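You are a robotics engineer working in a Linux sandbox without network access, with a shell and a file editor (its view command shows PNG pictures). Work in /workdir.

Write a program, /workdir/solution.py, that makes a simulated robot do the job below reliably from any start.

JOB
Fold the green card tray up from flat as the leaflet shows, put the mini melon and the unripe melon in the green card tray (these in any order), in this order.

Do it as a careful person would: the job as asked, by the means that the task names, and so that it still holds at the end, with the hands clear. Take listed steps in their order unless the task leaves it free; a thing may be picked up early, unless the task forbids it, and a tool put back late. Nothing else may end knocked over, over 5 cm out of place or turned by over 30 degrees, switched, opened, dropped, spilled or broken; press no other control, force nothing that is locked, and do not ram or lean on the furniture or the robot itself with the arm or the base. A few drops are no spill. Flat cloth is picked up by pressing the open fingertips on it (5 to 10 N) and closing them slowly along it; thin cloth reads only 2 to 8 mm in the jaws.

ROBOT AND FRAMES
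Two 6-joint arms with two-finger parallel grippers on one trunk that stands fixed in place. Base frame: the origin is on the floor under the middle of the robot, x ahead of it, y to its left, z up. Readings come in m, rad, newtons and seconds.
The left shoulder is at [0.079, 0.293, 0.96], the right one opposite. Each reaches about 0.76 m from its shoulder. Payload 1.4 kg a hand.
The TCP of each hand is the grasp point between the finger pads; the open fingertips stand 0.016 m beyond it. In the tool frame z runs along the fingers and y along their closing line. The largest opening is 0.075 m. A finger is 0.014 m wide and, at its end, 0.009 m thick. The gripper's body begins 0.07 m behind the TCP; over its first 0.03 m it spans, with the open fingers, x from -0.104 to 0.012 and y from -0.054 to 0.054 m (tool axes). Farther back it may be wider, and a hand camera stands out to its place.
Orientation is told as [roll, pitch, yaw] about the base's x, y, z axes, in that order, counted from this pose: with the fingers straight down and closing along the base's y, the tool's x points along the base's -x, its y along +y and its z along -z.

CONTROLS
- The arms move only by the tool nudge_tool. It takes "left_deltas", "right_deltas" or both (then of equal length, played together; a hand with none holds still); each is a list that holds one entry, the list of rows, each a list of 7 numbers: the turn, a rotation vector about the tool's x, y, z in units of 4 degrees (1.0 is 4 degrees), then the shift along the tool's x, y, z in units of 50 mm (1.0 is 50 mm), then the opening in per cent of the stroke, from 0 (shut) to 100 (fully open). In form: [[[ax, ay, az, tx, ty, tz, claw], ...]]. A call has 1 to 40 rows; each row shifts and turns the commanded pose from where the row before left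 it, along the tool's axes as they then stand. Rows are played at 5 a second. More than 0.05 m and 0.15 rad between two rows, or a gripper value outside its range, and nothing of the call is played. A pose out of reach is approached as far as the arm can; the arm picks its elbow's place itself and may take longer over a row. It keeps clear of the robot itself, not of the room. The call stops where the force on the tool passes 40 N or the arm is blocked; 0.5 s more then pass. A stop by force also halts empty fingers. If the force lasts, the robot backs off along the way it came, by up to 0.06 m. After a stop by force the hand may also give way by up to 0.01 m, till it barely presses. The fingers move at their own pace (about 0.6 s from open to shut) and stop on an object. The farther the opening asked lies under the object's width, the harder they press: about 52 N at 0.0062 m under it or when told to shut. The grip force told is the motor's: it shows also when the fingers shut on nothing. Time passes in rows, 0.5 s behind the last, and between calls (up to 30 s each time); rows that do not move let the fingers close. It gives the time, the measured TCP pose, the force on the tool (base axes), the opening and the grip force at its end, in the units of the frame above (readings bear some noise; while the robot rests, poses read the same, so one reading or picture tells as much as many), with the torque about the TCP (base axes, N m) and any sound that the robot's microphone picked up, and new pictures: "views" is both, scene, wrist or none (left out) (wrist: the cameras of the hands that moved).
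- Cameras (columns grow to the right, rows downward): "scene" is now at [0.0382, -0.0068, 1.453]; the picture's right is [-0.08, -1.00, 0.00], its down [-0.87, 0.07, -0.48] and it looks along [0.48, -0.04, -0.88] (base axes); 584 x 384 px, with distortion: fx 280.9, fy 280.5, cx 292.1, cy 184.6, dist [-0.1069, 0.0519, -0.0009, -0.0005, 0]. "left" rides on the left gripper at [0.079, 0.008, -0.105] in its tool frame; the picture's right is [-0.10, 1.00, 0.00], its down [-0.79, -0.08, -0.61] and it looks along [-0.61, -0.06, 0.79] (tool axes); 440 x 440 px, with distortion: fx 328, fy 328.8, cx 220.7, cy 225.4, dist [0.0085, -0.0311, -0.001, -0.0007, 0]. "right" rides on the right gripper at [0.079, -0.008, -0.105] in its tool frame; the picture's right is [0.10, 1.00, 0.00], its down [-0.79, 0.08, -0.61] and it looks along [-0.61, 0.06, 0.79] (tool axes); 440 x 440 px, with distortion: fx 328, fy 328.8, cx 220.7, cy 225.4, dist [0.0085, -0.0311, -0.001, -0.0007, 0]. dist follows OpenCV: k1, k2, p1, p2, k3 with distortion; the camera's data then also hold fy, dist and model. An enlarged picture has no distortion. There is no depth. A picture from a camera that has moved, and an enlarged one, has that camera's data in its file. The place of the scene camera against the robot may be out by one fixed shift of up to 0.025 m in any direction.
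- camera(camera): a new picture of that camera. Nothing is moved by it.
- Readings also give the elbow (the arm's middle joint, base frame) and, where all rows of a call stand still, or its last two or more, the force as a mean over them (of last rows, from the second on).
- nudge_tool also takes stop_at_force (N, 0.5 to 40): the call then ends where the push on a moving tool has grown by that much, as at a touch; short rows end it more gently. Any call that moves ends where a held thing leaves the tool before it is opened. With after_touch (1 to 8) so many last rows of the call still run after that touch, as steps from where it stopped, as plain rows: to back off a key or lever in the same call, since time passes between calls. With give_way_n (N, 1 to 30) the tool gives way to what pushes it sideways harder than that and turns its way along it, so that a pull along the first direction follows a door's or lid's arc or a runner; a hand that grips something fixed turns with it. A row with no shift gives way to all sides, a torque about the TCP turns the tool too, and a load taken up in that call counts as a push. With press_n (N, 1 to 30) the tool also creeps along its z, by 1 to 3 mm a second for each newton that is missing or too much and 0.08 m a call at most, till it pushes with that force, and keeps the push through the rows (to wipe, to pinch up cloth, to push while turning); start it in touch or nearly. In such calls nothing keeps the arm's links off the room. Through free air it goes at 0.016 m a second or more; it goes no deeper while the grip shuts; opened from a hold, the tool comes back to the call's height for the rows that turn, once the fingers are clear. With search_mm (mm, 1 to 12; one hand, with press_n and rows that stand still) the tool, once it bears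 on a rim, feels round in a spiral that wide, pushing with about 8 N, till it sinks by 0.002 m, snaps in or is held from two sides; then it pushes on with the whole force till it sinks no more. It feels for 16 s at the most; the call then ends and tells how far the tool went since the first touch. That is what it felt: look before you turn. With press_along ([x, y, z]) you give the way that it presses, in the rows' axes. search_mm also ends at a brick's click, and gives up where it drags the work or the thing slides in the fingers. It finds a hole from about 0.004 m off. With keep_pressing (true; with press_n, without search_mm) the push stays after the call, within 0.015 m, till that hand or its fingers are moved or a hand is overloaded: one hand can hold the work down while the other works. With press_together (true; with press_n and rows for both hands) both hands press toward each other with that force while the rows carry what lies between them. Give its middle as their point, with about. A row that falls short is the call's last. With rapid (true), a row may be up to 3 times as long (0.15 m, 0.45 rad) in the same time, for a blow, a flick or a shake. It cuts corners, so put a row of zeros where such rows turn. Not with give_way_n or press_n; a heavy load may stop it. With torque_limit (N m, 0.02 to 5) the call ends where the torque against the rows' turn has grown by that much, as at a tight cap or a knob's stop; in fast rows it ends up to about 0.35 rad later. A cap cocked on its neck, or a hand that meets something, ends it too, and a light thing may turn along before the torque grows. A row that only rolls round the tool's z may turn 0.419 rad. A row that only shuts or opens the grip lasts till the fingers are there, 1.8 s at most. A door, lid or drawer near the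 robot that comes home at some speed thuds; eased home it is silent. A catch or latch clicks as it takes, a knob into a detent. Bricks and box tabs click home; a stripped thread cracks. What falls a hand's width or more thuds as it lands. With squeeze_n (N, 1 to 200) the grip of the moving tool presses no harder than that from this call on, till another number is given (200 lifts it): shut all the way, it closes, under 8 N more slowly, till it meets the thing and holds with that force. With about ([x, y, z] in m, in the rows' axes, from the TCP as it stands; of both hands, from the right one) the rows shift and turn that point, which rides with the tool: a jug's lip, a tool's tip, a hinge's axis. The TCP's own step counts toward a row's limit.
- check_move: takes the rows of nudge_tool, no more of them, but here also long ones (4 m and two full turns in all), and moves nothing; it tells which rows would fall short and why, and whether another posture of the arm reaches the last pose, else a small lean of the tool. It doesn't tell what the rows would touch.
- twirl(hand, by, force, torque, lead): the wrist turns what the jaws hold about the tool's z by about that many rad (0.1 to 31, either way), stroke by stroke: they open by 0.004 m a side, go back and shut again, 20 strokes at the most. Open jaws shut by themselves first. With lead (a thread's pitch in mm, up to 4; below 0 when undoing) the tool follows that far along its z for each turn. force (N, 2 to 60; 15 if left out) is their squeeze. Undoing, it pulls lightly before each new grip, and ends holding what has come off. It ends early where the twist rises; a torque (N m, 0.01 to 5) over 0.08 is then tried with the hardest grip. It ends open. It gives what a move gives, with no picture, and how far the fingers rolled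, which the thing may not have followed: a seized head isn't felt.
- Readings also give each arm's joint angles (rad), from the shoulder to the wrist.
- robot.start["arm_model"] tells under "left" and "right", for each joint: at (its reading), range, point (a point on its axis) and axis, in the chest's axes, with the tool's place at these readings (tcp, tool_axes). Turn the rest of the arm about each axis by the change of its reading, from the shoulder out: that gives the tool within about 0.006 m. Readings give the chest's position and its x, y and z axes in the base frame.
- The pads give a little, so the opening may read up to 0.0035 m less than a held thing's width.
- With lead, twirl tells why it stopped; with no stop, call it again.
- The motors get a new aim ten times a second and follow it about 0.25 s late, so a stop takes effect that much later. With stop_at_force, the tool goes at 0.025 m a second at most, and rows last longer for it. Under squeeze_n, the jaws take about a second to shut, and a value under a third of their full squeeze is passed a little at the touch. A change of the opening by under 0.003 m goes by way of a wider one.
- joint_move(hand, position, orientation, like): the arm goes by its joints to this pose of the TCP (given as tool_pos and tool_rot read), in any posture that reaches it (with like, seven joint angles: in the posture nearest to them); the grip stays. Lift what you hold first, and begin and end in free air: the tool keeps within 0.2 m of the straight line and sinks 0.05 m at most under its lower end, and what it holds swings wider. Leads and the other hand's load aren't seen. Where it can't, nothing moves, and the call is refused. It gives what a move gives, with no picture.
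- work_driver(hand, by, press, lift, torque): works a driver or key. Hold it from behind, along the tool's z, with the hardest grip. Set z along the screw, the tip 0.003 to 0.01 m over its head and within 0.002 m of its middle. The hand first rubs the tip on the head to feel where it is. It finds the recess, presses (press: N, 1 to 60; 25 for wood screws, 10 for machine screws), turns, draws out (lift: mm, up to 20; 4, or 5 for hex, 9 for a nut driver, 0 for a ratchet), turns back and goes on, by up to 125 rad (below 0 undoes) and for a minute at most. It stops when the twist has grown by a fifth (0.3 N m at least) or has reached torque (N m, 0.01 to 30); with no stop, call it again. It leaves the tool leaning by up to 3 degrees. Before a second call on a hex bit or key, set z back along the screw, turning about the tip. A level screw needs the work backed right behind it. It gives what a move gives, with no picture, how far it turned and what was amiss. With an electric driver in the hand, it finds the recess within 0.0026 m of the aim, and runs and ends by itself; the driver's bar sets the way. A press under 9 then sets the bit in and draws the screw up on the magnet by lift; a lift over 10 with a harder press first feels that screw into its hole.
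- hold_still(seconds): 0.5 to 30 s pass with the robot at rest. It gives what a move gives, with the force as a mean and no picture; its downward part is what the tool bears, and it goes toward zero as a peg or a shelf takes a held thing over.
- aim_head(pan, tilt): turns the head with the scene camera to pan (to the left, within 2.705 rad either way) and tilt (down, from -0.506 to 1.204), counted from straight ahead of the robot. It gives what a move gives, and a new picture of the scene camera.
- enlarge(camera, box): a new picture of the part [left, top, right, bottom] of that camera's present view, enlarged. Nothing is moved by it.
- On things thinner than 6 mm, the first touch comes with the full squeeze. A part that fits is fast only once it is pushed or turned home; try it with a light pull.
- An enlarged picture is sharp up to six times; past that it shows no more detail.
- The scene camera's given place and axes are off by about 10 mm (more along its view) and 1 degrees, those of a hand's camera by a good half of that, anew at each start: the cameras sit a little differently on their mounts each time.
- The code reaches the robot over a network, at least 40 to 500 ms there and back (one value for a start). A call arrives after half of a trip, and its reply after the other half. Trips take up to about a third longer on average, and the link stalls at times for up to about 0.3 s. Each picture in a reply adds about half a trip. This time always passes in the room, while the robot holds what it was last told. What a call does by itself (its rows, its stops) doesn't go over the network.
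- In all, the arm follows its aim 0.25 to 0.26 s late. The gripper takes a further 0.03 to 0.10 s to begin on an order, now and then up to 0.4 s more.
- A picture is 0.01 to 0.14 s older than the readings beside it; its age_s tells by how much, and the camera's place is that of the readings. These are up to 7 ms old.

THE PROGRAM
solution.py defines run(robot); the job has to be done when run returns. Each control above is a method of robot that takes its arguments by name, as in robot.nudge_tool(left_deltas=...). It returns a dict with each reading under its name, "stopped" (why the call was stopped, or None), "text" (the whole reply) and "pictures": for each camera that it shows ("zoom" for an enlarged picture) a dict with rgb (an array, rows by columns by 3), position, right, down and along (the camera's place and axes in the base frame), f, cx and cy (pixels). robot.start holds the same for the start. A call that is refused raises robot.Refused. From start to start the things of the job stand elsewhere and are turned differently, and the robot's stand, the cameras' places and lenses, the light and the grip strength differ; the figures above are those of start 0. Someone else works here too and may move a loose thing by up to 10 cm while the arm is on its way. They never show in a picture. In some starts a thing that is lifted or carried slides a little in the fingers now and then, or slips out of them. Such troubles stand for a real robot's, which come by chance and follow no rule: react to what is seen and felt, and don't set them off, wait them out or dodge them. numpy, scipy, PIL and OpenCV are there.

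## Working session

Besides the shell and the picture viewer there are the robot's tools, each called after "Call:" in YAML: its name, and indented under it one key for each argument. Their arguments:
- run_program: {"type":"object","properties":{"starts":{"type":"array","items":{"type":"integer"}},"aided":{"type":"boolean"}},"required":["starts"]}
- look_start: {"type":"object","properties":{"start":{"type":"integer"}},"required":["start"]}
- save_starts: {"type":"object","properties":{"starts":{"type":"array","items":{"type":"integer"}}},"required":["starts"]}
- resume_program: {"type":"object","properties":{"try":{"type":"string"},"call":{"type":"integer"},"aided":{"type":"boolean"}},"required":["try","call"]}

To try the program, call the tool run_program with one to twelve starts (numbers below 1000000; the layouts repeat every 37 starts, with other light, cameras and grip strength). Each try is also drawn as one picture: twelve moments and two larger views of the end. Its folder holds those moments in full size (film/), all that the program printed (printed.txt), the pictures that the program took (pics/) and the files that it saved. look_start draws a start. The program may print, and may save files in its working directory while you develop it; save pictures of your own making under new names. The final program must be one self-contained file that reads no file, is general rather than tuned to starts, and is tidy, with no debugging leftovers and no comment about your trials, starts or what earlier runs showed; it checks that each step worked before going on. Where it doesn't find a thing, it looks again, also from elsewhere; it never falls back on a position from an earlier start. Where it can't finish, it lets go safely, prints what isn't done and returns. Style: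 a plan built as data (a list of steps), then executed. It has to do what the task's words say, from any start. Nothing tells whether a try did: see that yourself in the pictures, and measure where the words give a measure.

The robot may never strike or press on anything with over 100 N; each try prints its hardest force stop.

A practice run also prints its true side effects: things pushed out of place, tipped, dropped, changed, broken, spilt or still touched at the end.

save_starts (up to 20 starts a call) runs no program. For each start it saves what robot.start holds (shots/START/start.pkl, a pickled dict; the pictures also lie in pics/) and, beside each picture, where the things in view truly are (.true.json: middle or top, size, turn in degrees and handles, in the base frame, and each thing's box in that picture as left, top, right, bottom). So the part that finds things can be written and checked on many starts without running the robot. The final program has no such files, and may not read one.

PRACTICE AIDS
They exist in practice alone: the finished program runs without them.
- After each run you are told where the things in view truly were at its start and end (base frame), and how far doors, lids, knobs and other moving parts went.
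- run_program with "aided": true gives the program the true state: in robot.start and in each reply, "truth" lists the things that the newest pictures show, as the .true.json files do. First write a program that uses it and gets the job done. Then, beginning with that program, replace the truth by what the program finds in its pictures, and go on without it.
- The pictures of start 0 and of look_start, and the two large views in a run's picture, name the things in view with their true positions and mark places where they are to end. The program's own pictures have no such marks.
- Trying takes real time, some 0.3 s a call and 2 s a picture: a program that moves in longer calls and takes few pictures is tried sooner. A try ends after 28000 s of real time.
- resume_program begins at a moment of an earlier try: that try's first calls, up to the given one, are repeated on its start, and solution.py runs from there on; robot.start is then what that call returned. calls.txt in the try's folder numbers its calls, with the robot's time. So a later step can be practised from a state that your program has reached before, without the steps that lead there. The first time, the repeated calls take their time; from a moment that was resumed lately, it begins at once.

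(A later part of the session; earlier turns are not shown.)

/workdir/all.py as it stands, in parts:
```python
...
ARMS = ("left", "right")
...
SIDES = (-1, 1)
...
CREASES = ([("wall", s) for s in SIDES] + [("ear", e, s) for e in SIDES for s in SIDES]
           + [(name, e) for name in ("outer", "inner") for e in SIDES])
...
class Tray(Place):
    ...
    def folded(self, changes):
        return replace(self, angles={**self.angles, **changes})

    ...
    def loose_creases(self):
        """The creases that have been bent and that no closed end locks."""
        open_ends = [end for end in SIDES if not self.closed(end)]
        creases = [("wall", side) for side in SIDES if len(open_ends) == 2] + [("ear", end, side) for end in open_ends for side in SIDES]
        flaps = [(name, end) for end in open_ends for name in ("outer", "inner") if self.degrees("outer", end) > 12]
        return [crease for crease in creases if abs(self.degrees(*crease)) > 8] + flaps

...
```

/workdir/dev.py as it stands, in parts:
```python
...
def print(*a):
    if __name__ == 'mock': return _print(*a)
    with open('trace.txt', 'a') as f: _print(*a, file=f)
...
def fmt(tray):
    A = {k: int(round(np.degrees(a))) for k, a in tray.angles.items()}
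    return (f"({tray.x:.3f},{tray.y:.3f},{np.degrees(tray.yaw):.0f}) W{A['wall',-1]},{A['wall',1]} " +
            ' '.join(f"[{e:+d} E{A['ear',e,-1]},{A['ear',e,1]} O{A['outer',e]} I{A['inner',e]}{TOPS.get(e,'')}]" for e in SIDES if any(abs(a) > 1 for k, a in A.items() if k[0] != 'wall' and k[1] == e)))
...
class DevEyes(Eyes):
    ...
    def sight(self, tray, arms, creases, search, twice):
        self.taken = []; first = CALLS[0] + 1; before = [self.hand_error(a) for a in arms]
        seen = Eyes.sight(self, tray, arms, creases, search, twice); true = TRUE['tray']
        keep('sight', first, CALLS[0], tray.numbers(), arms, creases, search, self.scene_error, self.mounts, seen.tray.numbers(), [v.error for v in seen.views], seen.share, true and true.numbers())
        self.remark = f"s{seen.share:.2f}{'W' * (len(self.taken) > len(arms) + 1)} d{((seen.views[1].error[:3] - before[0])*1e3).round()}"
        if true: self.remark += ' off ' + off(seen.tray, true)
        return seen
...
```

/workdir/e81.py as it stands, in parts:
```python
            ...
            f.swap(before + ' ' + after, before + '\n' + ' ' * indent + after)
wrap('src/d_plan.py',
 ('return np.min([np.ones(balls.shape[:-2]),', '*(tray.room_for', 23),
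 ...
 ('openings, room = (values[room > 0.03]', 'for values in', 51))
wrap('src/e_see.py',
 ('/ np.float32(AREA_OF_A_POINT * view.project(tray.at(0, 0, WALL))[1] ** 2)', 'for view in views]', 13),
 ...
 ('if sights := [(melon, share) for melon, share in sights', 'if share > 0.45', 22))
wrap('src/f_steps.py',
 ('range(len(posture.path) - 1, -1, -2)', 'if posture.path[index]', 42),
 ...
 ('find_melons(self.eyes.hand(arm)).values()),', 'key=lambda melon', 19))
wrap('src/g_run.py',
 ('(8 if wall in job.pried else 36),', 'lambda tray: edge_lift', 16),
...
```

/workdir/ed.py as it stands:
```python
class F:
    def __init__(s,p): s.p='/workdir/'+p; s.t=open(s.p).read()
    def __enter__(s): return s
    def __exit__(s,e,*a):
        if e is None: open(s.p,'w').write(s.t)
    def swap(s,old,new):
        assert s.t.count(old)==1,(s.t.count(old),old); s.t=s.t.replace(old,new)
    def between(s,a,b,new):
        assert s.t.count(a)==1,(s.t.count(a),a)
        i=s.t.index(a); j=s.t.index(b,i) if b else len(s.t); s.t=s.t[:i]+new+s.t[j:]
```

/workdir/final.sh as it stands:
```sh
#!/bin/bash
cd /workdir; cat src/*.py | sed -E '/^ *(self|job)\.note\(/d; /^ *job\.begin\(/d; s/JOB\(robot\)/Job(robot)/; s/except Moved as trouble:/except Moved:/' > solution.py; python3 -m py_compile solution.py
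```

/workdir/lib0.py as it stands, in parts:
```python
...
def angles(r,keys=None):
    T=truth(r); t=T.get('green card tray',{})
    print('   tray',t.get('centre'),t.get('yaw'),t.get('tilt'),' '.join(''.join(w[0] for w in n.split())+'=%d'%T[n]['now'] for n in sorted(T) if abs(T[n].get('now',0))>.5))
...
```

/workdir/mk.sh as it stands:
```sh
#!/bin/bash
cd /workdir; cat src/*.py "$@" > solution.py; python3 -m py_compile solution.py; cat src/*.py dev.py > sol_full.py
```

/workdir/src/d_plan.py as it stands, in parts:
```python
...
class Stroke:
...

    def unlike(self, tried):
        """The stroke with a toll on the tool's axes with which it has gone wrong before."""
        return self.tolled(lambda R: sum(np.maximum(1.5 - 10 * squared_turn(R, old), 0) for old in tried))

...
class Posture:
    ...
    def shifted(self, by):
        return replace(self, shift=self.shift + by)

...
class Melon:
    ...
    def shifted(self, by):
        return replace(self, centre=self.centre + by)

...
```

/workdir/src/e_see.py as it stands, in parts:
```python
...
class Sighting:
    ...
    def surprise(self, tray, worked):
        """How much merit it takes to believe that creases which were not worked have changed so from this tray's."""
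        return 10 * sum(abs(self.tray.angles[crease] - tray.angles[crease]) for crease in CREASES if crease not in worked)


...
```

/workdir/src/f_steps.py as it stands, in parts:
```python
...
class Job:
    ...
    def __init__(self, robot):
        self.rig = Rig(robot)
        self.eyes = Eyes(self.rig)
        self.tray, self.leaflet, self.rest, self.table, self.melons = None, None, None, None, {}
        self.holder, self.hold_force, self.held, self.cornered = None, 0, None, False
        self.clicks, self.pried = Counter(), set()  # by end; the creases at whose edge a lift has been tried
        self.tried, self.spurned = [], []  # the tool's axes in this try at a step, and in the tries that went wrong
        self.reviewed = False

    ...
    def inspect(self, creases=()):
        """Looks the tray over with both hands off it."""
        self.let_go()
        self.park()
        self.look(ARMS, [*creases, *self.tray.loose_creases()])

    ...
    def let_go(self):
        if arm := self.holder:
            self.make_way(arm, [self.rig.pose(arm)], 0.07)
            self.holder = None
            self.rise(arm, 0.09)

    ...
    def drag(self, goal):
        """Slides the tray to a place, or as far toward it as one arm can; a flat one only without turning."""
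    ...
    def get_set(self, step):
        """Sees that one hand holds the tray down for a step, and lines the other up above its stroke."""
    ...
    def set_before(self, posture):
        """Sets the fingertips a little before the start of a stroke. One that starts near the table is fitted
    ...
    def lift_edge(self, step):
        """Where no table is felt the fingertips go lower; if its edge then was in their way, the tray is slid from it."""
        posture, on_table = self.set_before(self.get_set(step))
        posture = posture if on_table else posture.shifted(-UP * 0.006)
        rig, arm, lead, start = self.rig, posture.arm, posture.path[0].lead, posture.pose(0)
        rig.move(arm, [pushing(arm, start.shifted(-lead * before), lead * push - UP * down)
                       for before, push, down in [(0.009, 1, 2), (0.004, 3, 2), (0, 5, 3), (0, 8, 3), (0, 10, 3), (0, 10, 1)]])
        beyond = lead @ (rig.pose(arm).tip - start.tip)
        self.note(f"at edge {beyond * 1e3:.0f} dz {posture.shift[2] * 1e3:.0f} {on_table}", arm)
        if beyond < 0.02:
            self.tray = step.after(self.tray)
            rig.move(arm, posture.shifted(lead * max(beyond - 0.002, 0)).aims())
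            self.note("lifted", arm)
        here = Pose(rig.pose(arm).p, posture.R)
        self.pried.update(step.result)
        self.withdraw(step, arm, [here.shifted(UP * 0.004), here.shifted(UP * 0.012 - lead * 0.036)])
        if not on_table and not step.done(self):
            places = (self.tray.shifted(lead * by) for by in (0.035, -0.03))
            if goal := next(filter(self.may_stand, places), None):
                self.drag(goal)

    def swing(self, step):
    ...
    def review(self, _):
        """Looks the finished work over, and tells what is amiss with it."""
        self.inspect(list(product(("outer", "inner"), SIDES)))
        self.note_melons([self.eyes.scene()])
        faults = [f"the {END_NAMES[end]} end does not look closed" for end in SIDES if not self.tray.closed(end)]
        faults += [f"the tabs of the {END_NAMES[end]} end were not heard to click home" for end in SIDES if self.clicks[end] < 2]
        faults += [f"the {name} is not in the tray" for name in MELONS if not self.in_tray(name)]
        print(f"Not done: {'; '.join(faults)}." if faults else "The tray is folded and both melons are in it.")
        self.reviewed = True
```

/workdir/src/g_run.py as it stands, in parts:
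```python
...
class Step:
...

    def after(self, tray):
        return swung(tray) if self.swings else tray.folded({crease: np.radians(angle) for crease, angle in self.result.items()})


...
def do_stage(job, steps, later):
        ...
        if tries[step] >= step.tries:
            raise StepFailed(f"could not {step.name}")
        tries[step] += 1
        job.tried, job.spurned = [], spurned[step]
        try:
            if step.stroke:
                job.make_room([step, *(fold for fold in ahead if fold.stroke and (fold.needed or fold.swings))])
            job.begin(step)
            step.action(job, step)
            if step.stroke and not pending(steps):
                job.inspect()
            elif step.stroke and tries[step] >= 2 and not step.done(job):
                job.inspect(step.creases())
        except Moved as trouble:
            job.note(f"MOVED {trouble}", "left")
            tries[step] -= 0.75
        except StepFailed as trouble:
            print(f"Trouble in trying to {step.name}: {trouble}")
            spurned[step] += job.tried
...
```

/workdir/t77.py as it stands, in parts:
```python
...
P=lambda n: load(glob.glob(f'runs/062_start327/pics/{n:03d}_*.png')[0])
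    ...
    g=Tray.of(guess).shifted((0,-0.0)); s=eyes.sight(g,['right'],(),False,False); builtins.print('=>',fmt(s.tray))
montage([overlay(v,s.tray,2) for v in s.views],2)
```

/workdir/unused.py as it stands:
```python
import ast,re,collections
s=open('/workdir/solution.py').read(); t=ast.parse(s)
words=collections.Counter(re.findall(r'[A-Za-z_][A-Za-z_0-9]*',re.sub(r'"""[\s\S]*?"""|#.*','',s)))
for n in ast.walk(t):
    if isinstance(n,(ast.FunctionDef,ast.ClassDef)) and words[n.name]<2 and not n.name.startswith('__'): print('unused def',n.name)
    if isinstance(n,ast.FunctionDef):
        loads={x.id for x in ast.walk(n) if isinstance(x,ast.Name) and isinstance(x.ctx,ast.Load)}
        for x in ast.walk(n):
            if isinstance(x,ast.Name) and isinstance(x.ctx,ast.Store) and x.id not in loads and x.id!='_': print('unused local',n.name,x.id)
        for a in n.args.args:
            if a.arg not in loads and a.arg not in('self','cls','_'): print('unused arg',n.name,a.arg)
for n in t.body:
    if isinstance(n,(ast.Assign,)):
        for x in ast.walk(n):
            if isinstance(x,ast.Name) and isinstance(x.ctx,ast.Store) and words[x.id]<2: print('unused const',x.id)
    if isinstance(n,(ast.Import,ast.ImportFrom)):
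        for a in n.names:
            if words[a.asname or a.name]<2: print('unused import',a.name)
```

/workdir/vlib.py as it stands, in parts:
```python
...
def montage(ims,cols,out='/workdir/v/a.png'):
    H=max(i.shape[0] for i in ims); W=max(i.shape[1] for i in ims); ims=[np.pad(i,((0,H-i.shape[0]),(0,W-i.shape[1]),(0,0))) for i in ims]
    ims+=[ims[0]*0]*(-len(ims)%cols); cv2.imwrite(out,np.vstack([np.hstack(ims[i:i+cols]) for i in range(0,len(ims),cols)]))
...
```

```bash
cd /workdir && cat > ed22.py <<'E'
from ed import F
with F('src/e_see.py') as f:
    f.swap("return 10 * sum(abs(self.tray.angles[crease] - tray.angles[crease]) for crease in CREASES if crease not in worked)",
           "changes = np.array([abs(self.tray.angles[crease] - tray.angles[crease]) for crease in CREASES if crease not in worked])\n"
           "        return (10 * changes + 35 * np.maximum(changes - 0.5, 0)).sum()")
with F('src/d_plan.py') as f:
    f.swap('''    def unlike(self, tried):''','''    def centred(self, weight):
        """The stroke with its shifts so many times as costly."""
        return replace(self, shifts=[(shift, cost * weight) for shift, cost in self.shifts])

    def unlike(self, tried):''')
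with F('src/f_steps.py') as f:
    f.swap('''        self.clicks, self.pried = Counter(), set()  # by end; the creases at whose edge a lift has been tried
''','''        self.clicks, self.failed_lifts = Counter(), Counter()  # by end, and by step
        self.pried = set()  # the creases at whose edge a lift has been tried
''')
    f.swap('''        posture, on_table = self.set_before(self.get_set(step))
''','''        posture, on_table = self.set_before(self.get_set(step.firmer(self.failed_lifts[step])))
''')
    f.swap('''        if not on_table and not step.done(self):
            places = (self.tray.shifted(lead * by) for by in (0.035, -0.03))
            if goal := next(filter(self.may_stand, places), None):
                self.drag(goal)
''','''        if step.done(self):
            return
        self.failed_lifts[step] += on_table
        self.let_go()
        places = (self.tray.shifted(lead * by) for by in (0.035, -0.03))
        if not on_table and (goal := next(filter(self.may_stand, places), None)):
            self.drag(goal)
''')
    f.swap('''        self.inspect(list(product(("outer", "inner"), SIDES)))
''','''        unheard = [end for end in SIDES if self.clicks[end] < 2]
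        self.inspect(list(product(("outer", "inner"), unheard)))
''')
    f.swap('''were not heard to click home" for end in SIDES if self.clicks[end] < 2]''','''were not heard to click home" for end in unheard]''')
with F('src/g_run.py') as f:
    f.swap('''    def after(self, tray):''','''    def firmer(self, failures):
        """After failures the hold is harder and nearer to the middle, lest the floor tilt before the crease gives."""
        return replace(self, hold_force=self.hold_force + 6 * bool(failures),
                       hold=lambda tray, trays: self.hold(tray, trays).centred(1 + 5 * min(failures, 3)))

    def after(self, tray):''')
    f.swap('''            step.action(job, step)
''','''            step.action(job, step)
            tries[step] -= 0.75 * (step.needed and step.done(job))
''')
E
python3 ed22.py && grep -n "failed_lifts\|firmer" src/*.py && cat dev.py | sed -n 36,140p
```

```text
src/f_steps.py:32:        self.clicks, self.failed_lifts = Counter(), Counter()  # by end, and by step
src/f_steps.py:413:        posture, on_table = self.set_before(self.get_set(step.firmer(self.failed_lifts[step])))
src/f_steps.py:429:        self.failed_lifts[step] += on_table
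src/g_run.py:26:    def firmer(self, failures):
CALLS = [0]; PICS = [0]; TRUE = {'tray': None, 'things': {}}; OVERRIDE = False
def keep(*item):
    if __name__ != 'mock':
        with open(f'log{CALLS[0]//250:02}.pkl', 'ab') as f: pickle.dump(item, f)
_call = Rig.call
def call(self, control, **k):
    CALLS[0] += 1
    t0 = self.reply['clock']; r = _call(self, control, **k)
    rows = max([len(v[0]) for n, v in k.items() if n.endswith('_deltas')], default=0)
    if rows and not r['stopped'] and r['clock'] - t0 < rows*.2 + .45: print(f"   SHORT call {CALLS[0]} {r['clock']-t0:.1f}s for {rows} rows")
    picture = None
    if control in ('camera', 'enlarge'):
        PICS[0] += 1; picture = dict(next(iter(r['pictures'].values())) if control == 'x' else r['pictures']['zoom' if control == 'enlarge' else k['camera']])
        picture['rgb'] = cv2.imencode('.png', picture['rgb'])[1].tobytes()
        if T := truth_of(r):
            TRUE['things'].update(T)
            if TRUE['tray'] or 'green card tray' in T: TRUE['tray'] = tray_from_truth(T, TRUE['tray'])
    keep('call', CALLS[0], control, k, {n: v for n, v in r.items() if n not in ('pictures', 'arm_model', 'text') and (picture or n != 'truth')}, picture)
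    if r['heard']: print('   HEARD', r['heard'])
    if r['stopped']: print(f'   STOP #{CALLS[0]}', r['stopped'][:90])
    return r
Rig.call = call
def off(a, b):
    d = np.degrees(a.numbers() - b.numbers()); names = ['W-', 'W+', 'E--', 'E-+', 'E+-', 'E++', 'O-', 'O+', 'I-', 'I+']
    return f"{a.distance_to(b)*1e3:.0f}mm " + ' '.join(f'{n}{x:+.0f}' for n, x in zip(names, d[3:]) if abs(x) > (8 if n[0] == 'I' else 3.5))
class DevEyes(Eyes):
    def scene(self, around=None):
        self.taken.append(Eyes.scene(self, around)); return self.taken[-1]
    def hand(self, arm):
        self.taken.append(Eyes.hand(self, arm)); return self.taken[-1]
    def calibrate(self, arms, hands):
        seen = Eyes.calibrate(self, arms, hands); true = TRUE['tray']
        if seen: print('survey', fmt(seen.tray), f'share {seen.share:.2f}', true and off(seen.tray, true), 'scene', (seen.views[0].error*1e3).round(), 'mounts', {a[0]: (m*1e3).round().tolist() for a, m in self.mounts.items()})
        keep('calibrate', CALLS[0], self.scene_error)
        return seen
    def sight(self, tray, arms, creases, search, twice):
        self.taken = []; first = CALLS[0] + 1; before = [self.hand_error(a) for a in arms]
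        seen = Eyes.sight(self, tray, arms, creases, search, twice); true = TRUE['tray']
        keep('sight', first, CALLS[0], tray.numbers(), arms, creases, search, self.scene_error, self.mounts, seen.tray.numbers(), [v.error for v in seen.views], seen.share, true and true.numbers())
        self.remark = f"s{seen.share:.2f}{'W' * (len(self.taken) > len(arms) + 1)} d{((seen.views[1].error[:3] - before[0])*1e3).round()}"
        if true: self.remark += ' off ' + off(seen.tray, true)
        return seen
class DevJob(Job):
    def __init__(self, robot):
        Job.__init__(self, robot); self.eyes = DevEyes(self.rig); self.eyes.taken = []
        keep('start', {**{k: v for k, v in robot.start.items() if k != 'pictures'}}, self.eyes.casts)
        if T := truth_of(robot.start): TRUE['things'].update(T); TRUE['tray'] = tray_from_truth(T) if 'green card tray' in T else None
    def survey(self):
        Job.survey(self); T = TRUE['things']
        print('leaflet', self.leaflet.foot[:2], round(np.degrees(np.arctan2(*self.leaflet.back[1::-1]))), 'leaflet' in T and (leaflet_from_truth(T['leaflet']).foot - self.leaflet.foot)[:2])
    def note_melons(self, views):
        seen = Job.note_melons(self, views); T = TRUE['things']; keep('melons', CALLS[0], len(views), {n: (self.melons[n].centre, self.melons[n].yaw) for n in seen})
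        print('   melons', *(f"{n[0]} {self.melons[n].centre}" + (f" off {((self.melons[n].centre - T[n]['centre'])*1e3).round()} {(np.degrees(self.melons[n].yaw) - T[n]['yaw'] + 90) % 180 - 90:.0f}" if n in T else '') for n in sorted(seen)))
        return seen
    def begin(self, step): print(f"== #{CALLS[0]} {self.rig.reply['clock']:.0f}s {step.name}")
    def look(self, arms, creases=(), search=False, twice=False):
        try: return Job.look(self, arms, creases, search, twice)
        finally: print(f"   {'SEE' if creases or search else 'aim'} {arms[0][0]}", fmt(self.tray) if creases or search else '', getattr(self.eyes, 'remark', ''))
    def drag(self, goal):
        print(f'== #{CALLS[0]} drag to', fmt(goal)[:19]); Job.drag(self, goal)
    def look_closely(self, name, *a):
        d = Job.look_closely(self, name, *a); T = TRUE['things']; m = self.melons[name]
        print('   close', (d*1e3).round(), name in T and f"off {((m.centre - T[name]['centre'])*1e3).round()} {(np.degrees(m.yaw) - T[name]['yaw'] + 90) % 180 - 90:.0f}")
        return d
    def note(self, tag, arm):
        rig, tray = self.rig, self.tray
        f = np.array(rig.reply[arm + '_wrist_force']); p = rig.pose(arm)
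        s = f"   {tag} {arm[0]} {(tray.local(p.tip)*1e3).round()} F{np.array([f@tray.way(1,0), f@tray.way(0,1), f[2]]).round()} w{p.opening*1e3:.1f}"
        if TRUE['tray'] and __name__ != 'mock' and tag.split()[0] in ('pushed', 'pinched', 'lifted', 'pressed'): rig.call('camera', camera=arm); s += ' ' + (fmt(TRUE['tray']) if tag[:3] not in ('pin', 'pre') else ' '.join(f"O{TRUE['tray'].degrees('outer', e):.1f} I{TRUE['tray'].degrees('inner', e):.1f}{TOPS.get(e)}" for e in [int(np.sign(tray.local(p.tip)[0]))]))
        print(s)
    def get_set(self, step):
        p = Job.get_set(self, step); T = self.tray; R = p.R
        print(f"   hold {(T.local(self.rig.pose(self.holder).tip)[:2]*1e3).round()} posture {p.arm[0]} at {(T.local(p.path[0].point + p.shift)*1e3).round()} z({R[:,2]@T.way(1,0):.2f},{R[:,2]@T.way(0,1):.2f}) x{np.degrees(np.arctan2(R[:,0]@T.way(0,1),R[:,0]@T.way(1,0))):.0f}")
        return p
    def plan_at(self, name, makers, arms, like=None):
        p = Job.plan_at(self, name, makers, arms, like); m = self.melons[name]
        if p:
            d = (m.centre - self.eyes.hand_error(p.arm) - p.path[0].point)[:2]
            print(f"   {makers[0].func.__name__[6:]} {p.arm[0]} {getattr(p.path[-1], 'offset', [0]*3)[2]*1e3:.0f}/{length(d)*1e3:.0f} tilt {np.degrees(np.arccos(-p.R[2,2])):.0f} slope {np.degrees(np.arcsin(abs(p.R[2,1]))):.0f} cam {p.R[2,0]:.1f} skew {np.degrees(np.arcsin(abs(p.R[:,1]@heading(m.yaw)))):.0f}")
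        return p
JOB = DevJob
```

```bash
cd /workdir && python3 - <<'E'
from ed import F
with F('src/f_steps.py') as f:
    f.swap("self.failed_lifts[step] += on_table","self.failed_lifts[step] += int(beyond < 0.02)")
s=open('t77.py').read()
s=s.replace("montage([overlay","""st=next(rig.calls[it[1]][4] for it in L if it[0]=='sight' and len(it[4])==2 and it[1]>260)
def call(control,camera,**k):
    p=P(336 if control=='enlarge' else 348 if camera=='scene' else 334 if camera=='left' else 335)
    rig.reply={**st,'pictures':{'zoom' if control=='enlarge' else camera:p}}; return rig.reply
rig.call=call; g=s.tray.folded({('wall',-1):1.5,('ear',-1,-1):1.65,('ear',1,-1):1.65})
s=eyes.sight(g,ARMS,g.loose_creases(),False,False); builtins.print('inspect =>',fmt(s.tray))
montage([overlay""")
open('t77.py','w').write(s)
E
./mk.sh dev.py; (python3 t77.py > t77.out 2>&1 &) ; head -30 mock.py | cut -c1-160; nproc; sleep 45; cat t77.out
```

```text
"""Kinematic smoke test: python3 mock.py START [-v].  Strokes are assumed to work, the eyes are faked (-e: real eyes on the start pictures)."""
import os; os.environ['OMP_NUM_THREADS']=os.environ['OPENBLAS_NUM_THREADS']='1'
import sys, json, pickle, time, io, contextlib, numpy as np
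G = {'__name__': 'mock'}; import types; sys.modules['mock'] = types.ModuleType('mock'); exec(compile(open('/workdir/sol_full.py' if '-m' not in sys.argv else '/
class Refused(Exception): pass
class Robot:
    Refused = Refused; pinch = 0
    def __init__(s, N):
        s.start = pickle.load(open(f'/workdir/shots/{N}/start.pkl', 'rb')); s.clock = 0; s.calls = 0; s.N = N; s.least = 0; s.heard = ''
        s.things = {t['name'].replace('green card tray ', ''): t for c in ('scene', 'left', 'right') for t in json.load(open(f'/workdir/shots/{N}/pics/000_{c}.t
        s.P = {a: Pose(np.array(s.start[a+'_tool_pos']), Rotation.from_euler('xyz', s.start[a+'_tool_rot']).as_matrix() @ TOOL_DOWN, .075) for a in ARMS}
    def reply(s, stopped=None, **k):
        s.calls += 1; r = dict(stopped=stopped, text='', clock=s.clock, heard=s.heard, **k); s.heard = ''
        for a, P in s.P.items():
            P = P.shifted(UP * max(0, TABLE - P.tip[2]))
            q = joints_for(a, P)
            if joint_room(q) < -0.03:
                far = 0
                while np.isnan(q).any(): P = P.shifted(-.002 * unit(P.p - ARM_BASE[a])); q = joints_for(a, P); far += 2
                print('   MOCK out of range', a, far or q.round(2))
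            r.update({a+'_tool_pos': list(P.p), a+'_tool_rot': list(Rotation.from_matrix(P.R @ TOOL_DOWN).as_euler('xyz')), a+'_gripper_width': max(P.opening, s
                      a+'_joint angles': list(np.insert(q, 2, 0)), a+'_wrist_force': [0, 0, 3000 * max(0, TABLE - s.P[a].tip[2]) + 9 * (s.least > 0 and P.p[2] <
        return r
    def nudge_tool(s, squeeze_n=None, **k):
        s.clock += .7
        if squeeze_n: s.least = .053 * (squeeze_n == MELON_SQUEEZE)
        for a in ARMS:
            for row in k.get(a+'_deltas', [[]])[0]:
                row = np.array(row); P = s.P[a]; s.clock += .2
                assert len(k[a+'_deltas'][0]) <= 40 and length(row[3:6]) <= 1 and length(row[:3])*np.radians(4) <= .15 and np.isfinite(row).all(), row
2
306 (0.362,0.014,-89) W90,79 [-1 E96,103 O2 I-3] [+1 E90,95 O0 I1]
   from (0.362,0.014,-89) W90,79 [-1 E96,103 O2 I-3] [+1 E90,95 O0 I1] 0 
     -> (0.369,0.009,-82) W90,79 [-1 E96,103 O1 I-3] [+1 E90,95 O-1 I1] share 0.29 merit -30 [53. 24.] [223.  44.]
   from (0.379,-0.028,-81) W90,79 [-1 E96,103 O2 I-3] [+1 E90,95 O0 I1] 0 
     -> (0.376,-0.028,-82) W90,80 [-1 E96,103 O1 I-3] [+1 E90,95 O-1 I2] share 0.62 merit 66 [141.  44.] [253.  44.]
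   from (0.379,-0.028,-81) W90,79 [-1 E96,103 O2 I-3] [+1 E90,95 O0 I1] 6 
     -> (0.372,-0.027,-82) W45,78 [-1 E8,110 O3 I-3] [+1 E3,94 O1 I1] share 0.93 merit 144 [210.  43.] [230.  43.]
   from (0.376,-0.028,-82) W90,79 [-1 E96,103 O2 I-3] [+1 E90,95 O0 I1] 6 
     -> (0.372,-0.027,-82) W45,78 [-1 E8,110 O3 I-3] [+1 E3,94 O1 I1] share 0.93 merit 145 [211.  43.] [229.  43.]
   from (0.361,0.028,-89) W90,79 [-1 E96,103 O2 I-3] [+1 E90,95 O0 I1] 0 
     -> (0.366,0.035,-82) W90,79 [-1 E96,103 O2 I-3] [+1 E90,95 O-1 I2] share 0.21 merit -49 [35. 20.] [217.  43.]
   from (0.362,0.014,-89) W90,79 [-1 E96,103 O2 I-3] [+1 E90,95 O0 I1] 0 
     -> (0.369,0.009,-82) W90,79 [-1 E96,103 O1 I-3] [+1 E90,95 O-1 I1] share 0.29 merit -30 [53. 24.] [223.  44.]
   from (0.362,0.000,-89) W90,79 [-1 E96,103 O2 I-3] [+1 E90,95 O0 I1] 0 
     -> (0.371,-0.004,-82) W90,79 [-1 E96,103 O0 I-3] [+1 E90,95 O-1 I1] share 0.32 merit -22 [64. 26.] [235.  43.]
=> (0.376,-0.028,-82) W90,80 [-1 E96,103 O1 I-3] [+1 E90,95 O-1 I2]
   from (0.362,0.014,-89) W90,79 [-1 E96,103 O2 I-3] [+1 E90,95 O0 I1] 0 
     -> (0.369,0.014,-81) W90,79 [-1 E96,103 O1 I-3] [+1 E90,95 O-1 I1] share 0.29 merit -30 [52. 23.] [222.  43.]
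   from (0.384,-0.032,-83) W90,79 [-1 E96,103 O2 I-3] [+1 E90,95 O0 I1] 0 
     -> (0.376,-0.028,-82) W90,80 [-1 E96,103 O1 I-3] [+1 E90,95 O-1 I2] share 0.63 merit 67 [142.  43.] [251.  44.]
   from (0.384,-0.032,-83) W90,79 [-1 E96,103 O2 I-3] [+1 E90,95 O0 I1] 6 
     -> (0.377,-0.028,-82) W95,81 [-1 E99,92 O1 I-3] [+1 E-3,96 O-1 I2] share 0.84 merit 97 [142.  43.] [175.  44.]
   from (0.376,-0.028,-82) W90,79 [-1 E96,103 O2 I-3] [+1 E90,95 O0 I1] 6 
     -> (0.373,-0.027,-82) W45,78 [-1 E8,92 O3 I-3] [+1 E3,94 O0 I1] share 0.93 merit 148 [216.  43.] [234.  43.]
   from (0.361,0.028,-89) W90,79 [-1 E96,103 O2 I-3] [+1 E90,95 O0 I1] 0 
     -> (0.367,0.029,-82) W90,79 [-1 E96,103 O2 I-3] [+1 E90,95 O-1 I1] share 0.23 merit -43 [38. 21.] [215.  40.]
   from (0.362,0.014,-89) W90,79 [-1 E96,103 O2 I-3] [+1 E90,95 O0 I1] 0 
     -> (0.369,0.014,-81) W90,79 [-1 E96,103 O1 I-3] [+1 E90,95 O-1 I1] share 0.29 merit -30 [52. 23.] [222.  43.]
   from (0.362,0.000,-89) W90,79 [-1 E96,103 O2 I-3] [+1 E90,95 O0 I1] 0 
     -> (0.376,-0.028,-82) W90,80 [-1 E96,103 O1 I-3] [+1 E90,95 O-1 I2] share 0.62 merit 66 [141.  43.] [251.  44.]
=> (0.376,-0.028,-82) W90,80 [-1 E96,103 O1 I-3] [+1 E90,95 O-1 I2]
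   from (0.376,-0.028,-82) W86,80 [-1 E95,103 O1 I-3] [+1 E95,95 O-1 I2] 6 
     -> (0.375,-0.031,-82) W95,79 [-1 E98,98 O1 I-3] [+1 E97,96 O-1 I1] share 0.78 merit 117 [155.   0.  87.] [205.   0. 106.]
inspect => (0.375,-0.031,-82) W95,79 [-1 E98,98 O1 I-3] [+1 E97,96 O-1 I1]
```

```bash
cd /workdir && tail -22 mock.py | cut -c1-220; sed -i "s/Pool(2).imap(one,\[.*\])/Pool(1).imap(one,[('061_start346',3),('061_start315',4),('061_start316',3),('059_start307',3)])/" t74.py; (timeout 280 python3 t74.py > t74.out 2>&1 &); sed "s/^class Refused(Exception): pass/_f=G['Step'].firmer; G['Step'].firmer=lambda s,n: _f(s,n+2)\nclass Refused(Exception): pass/" mock.py > mock2.py; timeout 270 python3 mock2.py 5 -v 2>&1 | cut -c1-200 | grep -E "==|hold|Trouble|Stopped|Error|Trace|done|folded" | head -50; sleep 5; cat t74.out
```

```text
        DevJob.note(s, tag, arm)
    def seat_tabs(s, *a):
        s.rig.robot.pinch = .008
        try: return DevJob.seat_tabs(s, *a)
        finally: s.rig.robot.pinch = 0
    def begin(s, step): s.step = step; DevJob.begin(s, step)
    def get_set(s, step):
        stroke = step.stroke(s.tray); s.costs.append(plan_hold(step.hold(s.tray, stroke.trays), stroke, s.obstacles())[0]); return DevJob.get_set(s, step)
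    costs = []
G['JOB'] = MockJob; G['pushing'] = lambda arm, pose, force: pose
def one(N):
    R = Robot(N); out = io.StringIO(); t0 = time.process_time(); MockJob.costs = []
    with contextlib.redirect_stdout(out):
        try: G['run'](R)
        except Exception: import traceback; print('Trouble', traceback.format_exc()[:1500].replace('\n', '\nTrouble '))
    text = out.getvalue(); t = tray_from_truth(R.things)
    if '-v' not in sys.argv: text = ' ; '.join(dict.fromkeys(l.replace('Trouble in trying to', '!')[:150].split('drag ')[-1] for l in text.split('\n') if any(w in l for w in ('Trouble', 'Stopped', 'MOCK', 'drag'))))
    return f"{N} {fmt(t)[:18]} {R.clock:.0f}s cpu {time.process_time()-t0:.0f} costs {' '.join(f'{c:.0f}' for c in MockJob.costs)} {text}"
if __name__ == '__main__':
    from multiprocessing import Pool
    Ns = [int(a) for a in sys.argv[1:] if a[0] != '-'] or range(37)
    for line in Pool(2).imap(one, Ns): print(line, flush=True)
== #14 28s lift the far long wall
   hold [ 45. -13.] posture l at [-25. 132.   0.] z(0.13,0.10) x179
== #32 drag to (0.386,0.124,-33) W
== #44 82s lift the near long wall
   hold [-85.   0.] posture r at [ -50. -132.    0.] z(-0.25,-0.10) x179
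== #62 113s fold the near long wall
   hold [-85.   0.] posture r at [ -35. -130.    2.] z(-0.36,0.22) x-175
== #81 drag to (0.326,0.034,-73) W
== #92 167s fold the far long wall
   hold [ 85. -26.] posture l at [ 35. 130.   2.] z(0.36,-0.22) x-95
== #120 drag to (0.416,-0.026,-93) 
== #128 239s turn in the near ear of the left end
   hold [40.  0.] posture l at [-169.  -83.   33.] z(0.17,-0.00) x-15
== #142 277s turn in the far ear of the left end
   hold [40.  0.] posture l at [-169.   83.   33.] z(0.17,-0.00) x-15
== #158 319s turn in the near ear of the right end
   hold [-40.   0.] posture r at [169. -83.  33.] z(-0.17,0.00) x-165
== #174 363s turn in the far ear of the right end
   hold [-80.  -0.] posture r at [169.  83.  33.] z(-0.32,0.00) x-163
== #194 416s lift the flap of the right end
   hold [-0. -0.] posture r at [253.   0.   0.] z(0.10,-0.00) x-90
== #211 444s raise the outer wall of the right end
   hold [-40.  -0.] posture r at [252.   0.   5.] z(-0.20,0.00) x-149
== #229 482s roll the inner wall of the right end over
   hold [-80.   0.] posture r at [199.   0.  90.] z(0.00,0.00) x-90
== #256 537s lift the flap of the left end
   hold [0. 0.] posture l at [-253.   -0.    0.] z(-0.10,0.00) x-90
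== #273 567s raise the outer wall of the left end
   hold [80.  0.] posture l at [-252.   -0.    5.] z(0.08,0.20) x-89
== #291 604s roll the inner wall of the left end over
   hold [80.  0.] posture l at [-199.   -0.   90.] z(0.00,0.00) x-90
== #311 645s pick up the unripe melon
== #318 661s lay the unripe melon in the tray
== #330 681s roll the mini melon nearer
== #335 698s roll the mini melon nearer
== #340 716s pick up the mini melon
== #347 732s lay the mini melon in the tray
== #359 753s look the work over
The tray is folded and both melons are in it.
061_start346
  210 3 old 0.65 (0.361,0.008,-82) W85,99 [-1 E-7,-6 O3 I-1] [+1 E-4,4 O2 I-3]
        new 0.65 (0.361,0.008,-82) W85,99 [-1 E-7,-6 O3 I-1] [+1 E-4,4 O2 I-3] 11s
  479 4 old 0.62 (0.335,0.036,-73) W85,89 [-1 E94,74 O-1 I1] [+1 E88,94 O64 I54]
        new 0.83 (0.330,0.056,-73) W85,89 [-1 E89,96 O-2 I1] [+1 E88,95 O43 I76] 83s
  485 0 old 0.65 (0.339,0.040,-73) W81,93 [-1 E68,75 O-1 I1] [+1 E89,89 O63 I28]
        new 0.66 (0.330,0.056,-73) W85,89 [-1 E93,74 O-2 I1] [+1 E88,95 O65 I54] 24s
```

```bash
cd /workdir && pkill -f t74.py; python3 - <<'E'
from ed import F
with F('src/g_run.py') as f:
    f.swap("centred(1 + 5 * min(failures, 3))","centred(1 + 5 * min(failures, 2))")
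with F('src/e_see.py') as f:
    f.swap('''"""How much merit it takes to believe that creases which were not worked have changed so from this tray's."""''',
           '''"""How much merit it takes to believe that creases which were not worked have changed so from this tray's;
        they may sag or be brushed, but hardly come open by themselves."""''')
E
./final.sh && python3 unused.py; diff old/final_062.py solution.py; awk 'length>145' solution.py | wc -l; cp solution.py old/final_064.py; cp -r src old/src_064
```

```text
unused def run
545a546,549
>     def centred(self, weight):
>         """The stroke with its shifts so many times as costly."""
>         return replace(self, shifts=[(shift, cost * weight) for shift, cost in self.shifts])
> 
1309,1310c1313,1316
<         """How much merit it takes to believe that creases which were not worked have changed so from this tray's."""
<         return 10 * sum(abs(self.tray.angles[crease] - tray.angles[crease]) for crease in CREASES if crease not in worked)
---
>         """How much merit it takes to believe that creases which were not worked have changed so from this tray's;
>         they may sag or be brushed, but hardly come open by themselves."""
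>         changes = np.array([abs(self.tray.angles[crease] - tray.angles[crease]) for crease in CREASES if crease not in worked])
>         return (10 * changes + 35 * np.maximum(changes - 0.5, 0)).sum()
1554c1560,1561
<         self.clicks, self.pried = Counter(), set()  # by end; the creases at whose edge a lift has been tried
---
>         self.clicks, self.failed_lifts = Counter(), Counter()  # by end, and by step
>         self.pried = set()  # the creases at whose edge a lift has been tried
1932c1939
<         posture, on_table = self.set_before(self.get_set(step))
---
>         posture, on_table = self.set_before(self.get_set(step.firmer(self.failed_lifts[step])))
1944,1947c1951,1957
<         if not on_table and not step.done(self):
<             places = (self.tray.shifted(lead * by) for by in (0.035, -0.03))
<             if goal := next(filter(self.may_stand, places), None):
<                 self.drag(goal)
---
>         if step.done(self):
>             return
>         self.failed_lifts[step] += int(beyond < 0.02)
>         self.let_go()
>         places = (self.tray.shifted(lead * by) for by in (0.035, -0.03))
>         if not on_table and (goal := next(filter(self.may_stand, places), None)):
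>             self.drag(goal)
2184c2194,2195
<         self.inspect(list(product(("outer", "inner"), SIDES)))
---
>         unheard = [end for end in SIDES if self.clicks[end] < 2]
>         self.inspect(list(product(("outer", "inner"), unheard)))
2187c2198
<         faults += [f"the tabs of the {END_NAMES[end]} end were not heard to click home" for end in SIDES if self.clicks[end] < 2]
---
>         faults += [f"the tabs of the {END_NAMES[end]} end were not heard to click home" for end in unheard]
2217a2229,2233
>     def firmer(self, failures):
>         """After failures the hold is harder and nearer to the middle, lest the floor tilt before the crease gives."""
>         return replace(self, hold_force=self.hold_force + 6 * bool(failures),
>                        hold=lambda tray, trays: self.hold(tray, trays).centred(1 + 5 * min(failures, 2)))
> 
2310a2327
>             tries[step] -= 0.75 * (step.needed and step.done(job))
2
```

Call:
run_program:
  starts: [334,335,336,337,338,339,340,341,342,343,344,345]

```text
start 334: the program ran to its end; ended at 1420 s after 617 calls; force stops 0; side effects: none; picture: runs/064_start334/film.png
truly, at the start (base frame, m): green card tray middle [0.43, 0.161, 0.741], turned -91.0 degrees; mini melon middle [0.648, -0.127, 0.772], turned 127.0 degrees; green card tray inside top [0.434, 0.161, 0.743], turned -91.0 degrees; unripe melon middle [0.568, -0.185, 0.772], turned -53.0 degrees; green card tray right inner wall middle [0.426, -0.063, 0.741], turned to 0.0 degrees (shut 90.0, open 0.0); green card tray right front ear middle [0.328, 0.012, 0.741], turned to 0.0 degrees (shut 90.0, open 0.0); green card tray right wall top middle [0.426, -0.028, 0.741], turned to 0.0 degrees (shut 90.0, open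 0.0); green card tray right outer wall middle [0.427, 0.007, 0.741], turned to 0.0 degrees (shut 90.0, open 0.0); green card tray left front ear middle [0.334, 0.314, 0.741], turned to 0.0 degrees (shut 90.0, open 0.0); green card tray left inner wall middle [0.434, 0.386, 0.741], turned to 0.0 degrees (shut 90.0, open 0.0); green card tray left wall top middle [0.434, 0.351, 0.741], turned to 0.0 degrees (shut 90.0, open 0.0); green card tray right back ear middle [0.526, 0.009, 0.741], turned to 0.0 degrees (shut 90.0, open 0.0); green card tray left outer wall middle [0.433, 0.316, 0.741], turned to 0.0 degrees (shut 90.0, open 0.0); green card tray front wall middle [0.329, 0.163, 0.741], turned to 0.0 degrees (shut 90.0, open 0.0); melon rest middle [0.608, -0.156, 0.744], turned 127.0 degrees; green card tray left back ear middle [0.532, 0.311, 0.741], turned to 0.0 degrees (shut 90.0, open 0.0)
truly, at the end (base frame, m): green card tray middle [0.372, 0.118, 0.741], turned -76.0 degrees; mini melon middle [0.374, 0.146, 0.77], turned -103.0 degrees; unripe melon middle [0.389, 0.066, 0.77], turned 128.0 degrees; green card tray left wall top middle [0.344, 0.234, 0.805], turned to 82.2 degrees (shut 90.0, open 0.0); green card tray left outer wall middle [0.343, 0.238, 0.773], turned to 89.6 degrees (shut 90.0, open 0.0); green card tray left inner wall middle [0.344, 0.231, 0.774], turned to 97.1 degrees (shut 90.0, open 0.0); green card tray right wall top middle [0.4, 0.001, 0.804], turned to 93.6 degrees (shut 90.0, open 0.0); green card tray right outer wall middle [0.401, -0.002, 0.773], turned to 89.6 degrees (shut 90.0, open 0.0); green card tray right inner wall middle [0.4, 0.004, 0.773], turned to 85.7 degrees (shut 90.0, open 0.0); green card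 tray back wall middle [0.44, 0.134, 0.773], turned to 87.9 degrees (shut 90.0, open 0.0); green card tray front wall middle [0.305, 0.101, 0.773], turned to 90.2 degrees (shut 90.0, open 0.0)
truly, parts that move: green card tray right inner wall turns from 90 (shut) to 0 (open) degrees: 0 at the start, -0.3 to 109.9 on the way, 85.7 at the end; green card tray right front ear turns from 90 (shut) to 0 (open) degrees: 0 at the start, -45.9 to 157.7 on the way, 89.6 at the end; green card tray right wall top turns from 90 (shut) to 0 (open) degrees: 0 at the start, -0.7 to 99.1 on the way, 93.6 at the end; green card tray right outer wall turns from 90 (shut) to 0 (open) degrees: 0 at the start, 0 to 90.5 on the way, 89.6 at the end; green card tray left front ear turns from 90 (shut) to 0 (open) degrees: 0 at the start, -45.9 to 164.3 on the way, 89.8 at the end; green card tray left inner wall turns from 90 (shut) to 0 (open) degrees: 0 at the start, -0.4 to 109.2 on the way, 97.1 at the end; green card tray left wall top turns from 90 (shut) to 0 (open) degrees: 0 at the start, -0.7 to 99.4 on the way, 82.2 at the end; green card tray right back ear turns from 90 (shut) to 0 (open) degrees: 0 at the start, -29.3 to 159.8 on the way, 89.6 at the end
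Trouble in trying to turn in the near ear of the left end: the left hand did not get down to its place
The tray is folded and both melons are in it.

start 335: the program ran to its end; ended at 1114 s after 527 calls; force stops 0; side effects: none; picture: runs/064_start335/film.png
truly, at the start (base frame, m): green card tray middle [0.429, 0.118, 0.741], turned 124.0 degrees; mini melon middle [0.675, -0.208, 0.772], turned 81.0 degrees; green card tray inside top [0.425, 0.115, 0.743], turned 124.0 degrees; unripe melon middle [0.578, -0.191, 0.772], turned -99.0 degrees; green card tray back wall middle [0.345, 0.061, 0.741], turned to 0.0 degrees (shut 90.0, open 0.0); green card tray right back ear middle [0.262, 0.187, 0.741], turned to 0.0 degrees (shut 90.0, open 0.0); green card tray right outer wall middle [0.342, 0.246, 0.741], turned to 0.0 degrees (shut 90.0, open 0.0); green card tray right wall top middle [0.322, 0.275, 0.741], turned to 0.0 degrees (shut 90.0, open 0.0); green card tray right inner wall middle [0.303, 0.303, 0.741], turned to 0.0 degrees (shut 90.0, open 0.0); green card tray front wall middle [0.512, 0.174, 0.741], turned to 0.0 degrees (shut 90.0, open 0.0); green card tray right front ear middle [0.426, 0.298, 0.741], turned to 0.0 degrees (shut 90.0, open 0.0); green card tray left back ear middle [0.431, -0.063, 0.741], turned to 0.0 degrees (shut 90.0, open 0.0); green card tray left outer wall middle [0.516, -0.011, 0.741], turned to 0.0 degrees (shut 90.0, open 0.0); green card tray left wall top middle [0.535, -0.04, 0.741], turned to 0.0 degrees (shut 90.0, open 0.0); green card tray left front ear middle [0.596, 0.048, 0.741], turned to 0.0 degrees (shut 90.0, open 0.0); green card tray left inner wall middle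 [0.555, -0.068, 0.741], turned to 0.0 degrees (shut 90.0, open 0.0)
truly, at the end (base frame, m): green card tray middle [0.371, 0.104, 0.741], turned 94.0 degrees; mini melon middle [0.385, 0.148, 0.77], turned -55.0 degrees; green card tray inside top [0.367, 0.104, 0.743], turned 94.0 degrees; unripe melon middle [0.372, 0.054, 0.77], turned -148.0 degrees; green card tray right wall top middle [0.364, 0.224, 0.804], turned to 94.3 degrees (shut 90.0, open 0.0); leaflet middle [0.556, 0.432, 0.873], turned -39.0 degrees; green card tray right outer wall middle [0.363, 0.228, 0.773], turned to 89.6 degrees (shut 90.0, open 0.0); green card tray right back ear middle [0.326, 0.222, 0.772], turned to 89.6 degrees (shut 90.0, open 0.0); green card tray right inner wall middle [0.364, 0.22, 0.773], turned to 85.1 degrees (shut 90.0, open 0.0); green card tray right front ear middle [0.402, 0.226, 0.772], turned to 89.6 degrees (shut 90.0, open 0.0); green card tray left wall top middle [0.378, -0.016, 0.804], turned to 92.4 degrees (shut 90.0, open 0.0); green card tray left outer wall middle [0.379, -0.019, 0.773], turned to 89.6 degrees (shut 90.0, open 0.0); green card tray left inner wall middle [0.378, -0.012, 0.773], turned to 87.0 degrees (shut 90.0, open 0.0); green card tray back wall middle [0.302, 0.1, 0.773], turned to 89.9 degrees (shut 90.0, open 0.0); green card tray front wall middle [0.44, 0.109, 0.773], turned to 89.5 degrees (shut 90.0, open 0.0)
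truly, parts that move: green card tray back wall turns from 90 (shut) to 0 (open) degrees: 0 at the start, 0 to 151.2 on the way, 89.9 at the end; green card tray right back ear turns from 90 (shut) to 0 (open) degrees: 0 at the start, -45.7 to 149.6 on the way, 89.6 at the end; green card tray right outer wall turns from 90 (shut) to 0 (open) degrees: 0 at the start, 0 to 90 on the way, 89.6 at the end; green card tray right wall top turns from 90 (shut) to 0 (open) degrees: 0 at the start, -1.4 to 98.3 on the way, 94.3 at the end; green card tray right inner wall turns from 90 (shut) to 0 (open) degrees: 0 at the start, -1 to 110.1 on the way, 85.1 at the end; green card tray front wall turns from 90 (shut) to 0 (open) degrees: 0 at the start, 0 to 151.2 on the way, 89.5 at the end; green card tray right front ear turns from 90 (shut) to 0 (open) degrees: 0 at the start, -44.9 to 157.1 on the way, 89.6 at the end; green card tray left back ear turns from 90 (shut) to 0 (open) degrees: 0 at the start, -41.3 to 167.3 on the way, 90 at the end
The tray is folded and both melons are in it.

start 336: the program ran to its end; ended at 1339 s after 598 calls; force stops 0; side effects: none; picture: runs/064_start336/film.png
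truly, at the start (base frame, m): green card tray middle [0.418, 0.214, 0.741], turned -51.0 degrees; mini melon middle [0.522, -0.119, 0.772], turned -49.0 degrees; green card tray inside top [0.421, 0.217, 0.743], turned -51.0 degrees; unripe melon middle [0.599, -0.055, 0.772], turned 131.0 degrees; green card tray left outer wall middle [0.32, 0.334, 0.741], turned to 0.0 degrees (shut 90.0, open 0.0); green card tray left wall top middle [0.297, 0.361, 0.741], turned to 0.0 degrees (shut 90.0, open 0.0); green card tray left front ear middle [0.245, 0.268, 0.741], turned to 0.0 degrees (shut 90.0, open 0.0); green card tray left back ear middle [0.399, 0.394, 0.741], turned to 0.0 degrees (shut 90.0, open 0.0); green card tray left inner wall middle [0.276, 0.387, 0.741], turned to 0.0 degrees (shut 90.0, open 0.0); green card tray front wall middle [0.34, 0.15, 0.741], turned to 0.0 degrees (shut 90.0, open 0.0); green card tray back wall middle [0.496, 0.278, 0.741], turned to 0.0 degrees (shut 90.0, open 0.0); leaflet middle [0.565, 0.459, 0.873], turned -44.0 degrees; green card tray right outer wall middle [0.517, 0.095, 0.741], turned to 0.0 degrees (shut 90.0, open 0.0); green card tray right front ear middle [0.438, 0.035, 0.741], turned to 0.0 degrees (shut 90.0, open 0.0); green card tray right back ear middle [0.591, 0.161, 0.741], turned to 0.0 degrees (shut 90.0, open 0.0); green card tray right wall top middle [0.539, 0.068, 0.741], turned to 0.0 degrees (shut 90.0, open 0.0)
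truly, at the end (base frame, m): green card tray middle [0.35, 0.123, 0.741], turned -78.0 degrees; mini melon middle [0.363, 0.075, 0.77], turned 123.0 degrees; green card tray inside top [0.354, 0.124, 0.743], turned -78.0 degrees; unripe melon middle [0.343, 0.179, 0.77], turned -119.0 degrees; green card tray left wall top middle [0.326, 0.241, 0.804], turned to 93.8 degrees (shut 90.0, open 0.0); green card tray left outer wall middle [0.325, 0.244, 0.773], turned to 89.6 degrees (shut 90.0, open 0.0); green card tray left inner wall middle [0.326, 0.237, 0.773], turned to 85.5 degrees (shut 90.0, open 0.0); leaflet middle [0.565, 0.459, 0.873], turned -44.0 degrees; green card tray right wall top middle [0.374, 0.005, 0.804], turned to 93.5 degrees (shut 90.0, open 0.0); green card tray right outer wall middle [0.374, 0.002, 0.773], turned to 89.6 degrees (shut 90.0, open 0.0); green card tray back wall middle [0.419, 0.137, 0.773], turned to 87.5 degrees (shut 90.0, open 0.0); green card tray right inner wall middle [0.373, 0.009, 0.773], turned to 85.9 degrees (shut 90.0, open 0.0); green card tray front wall middle [0.283, 0.109, 0.773], turned to 91.2 degrees (shut 90.0, open 0.0)
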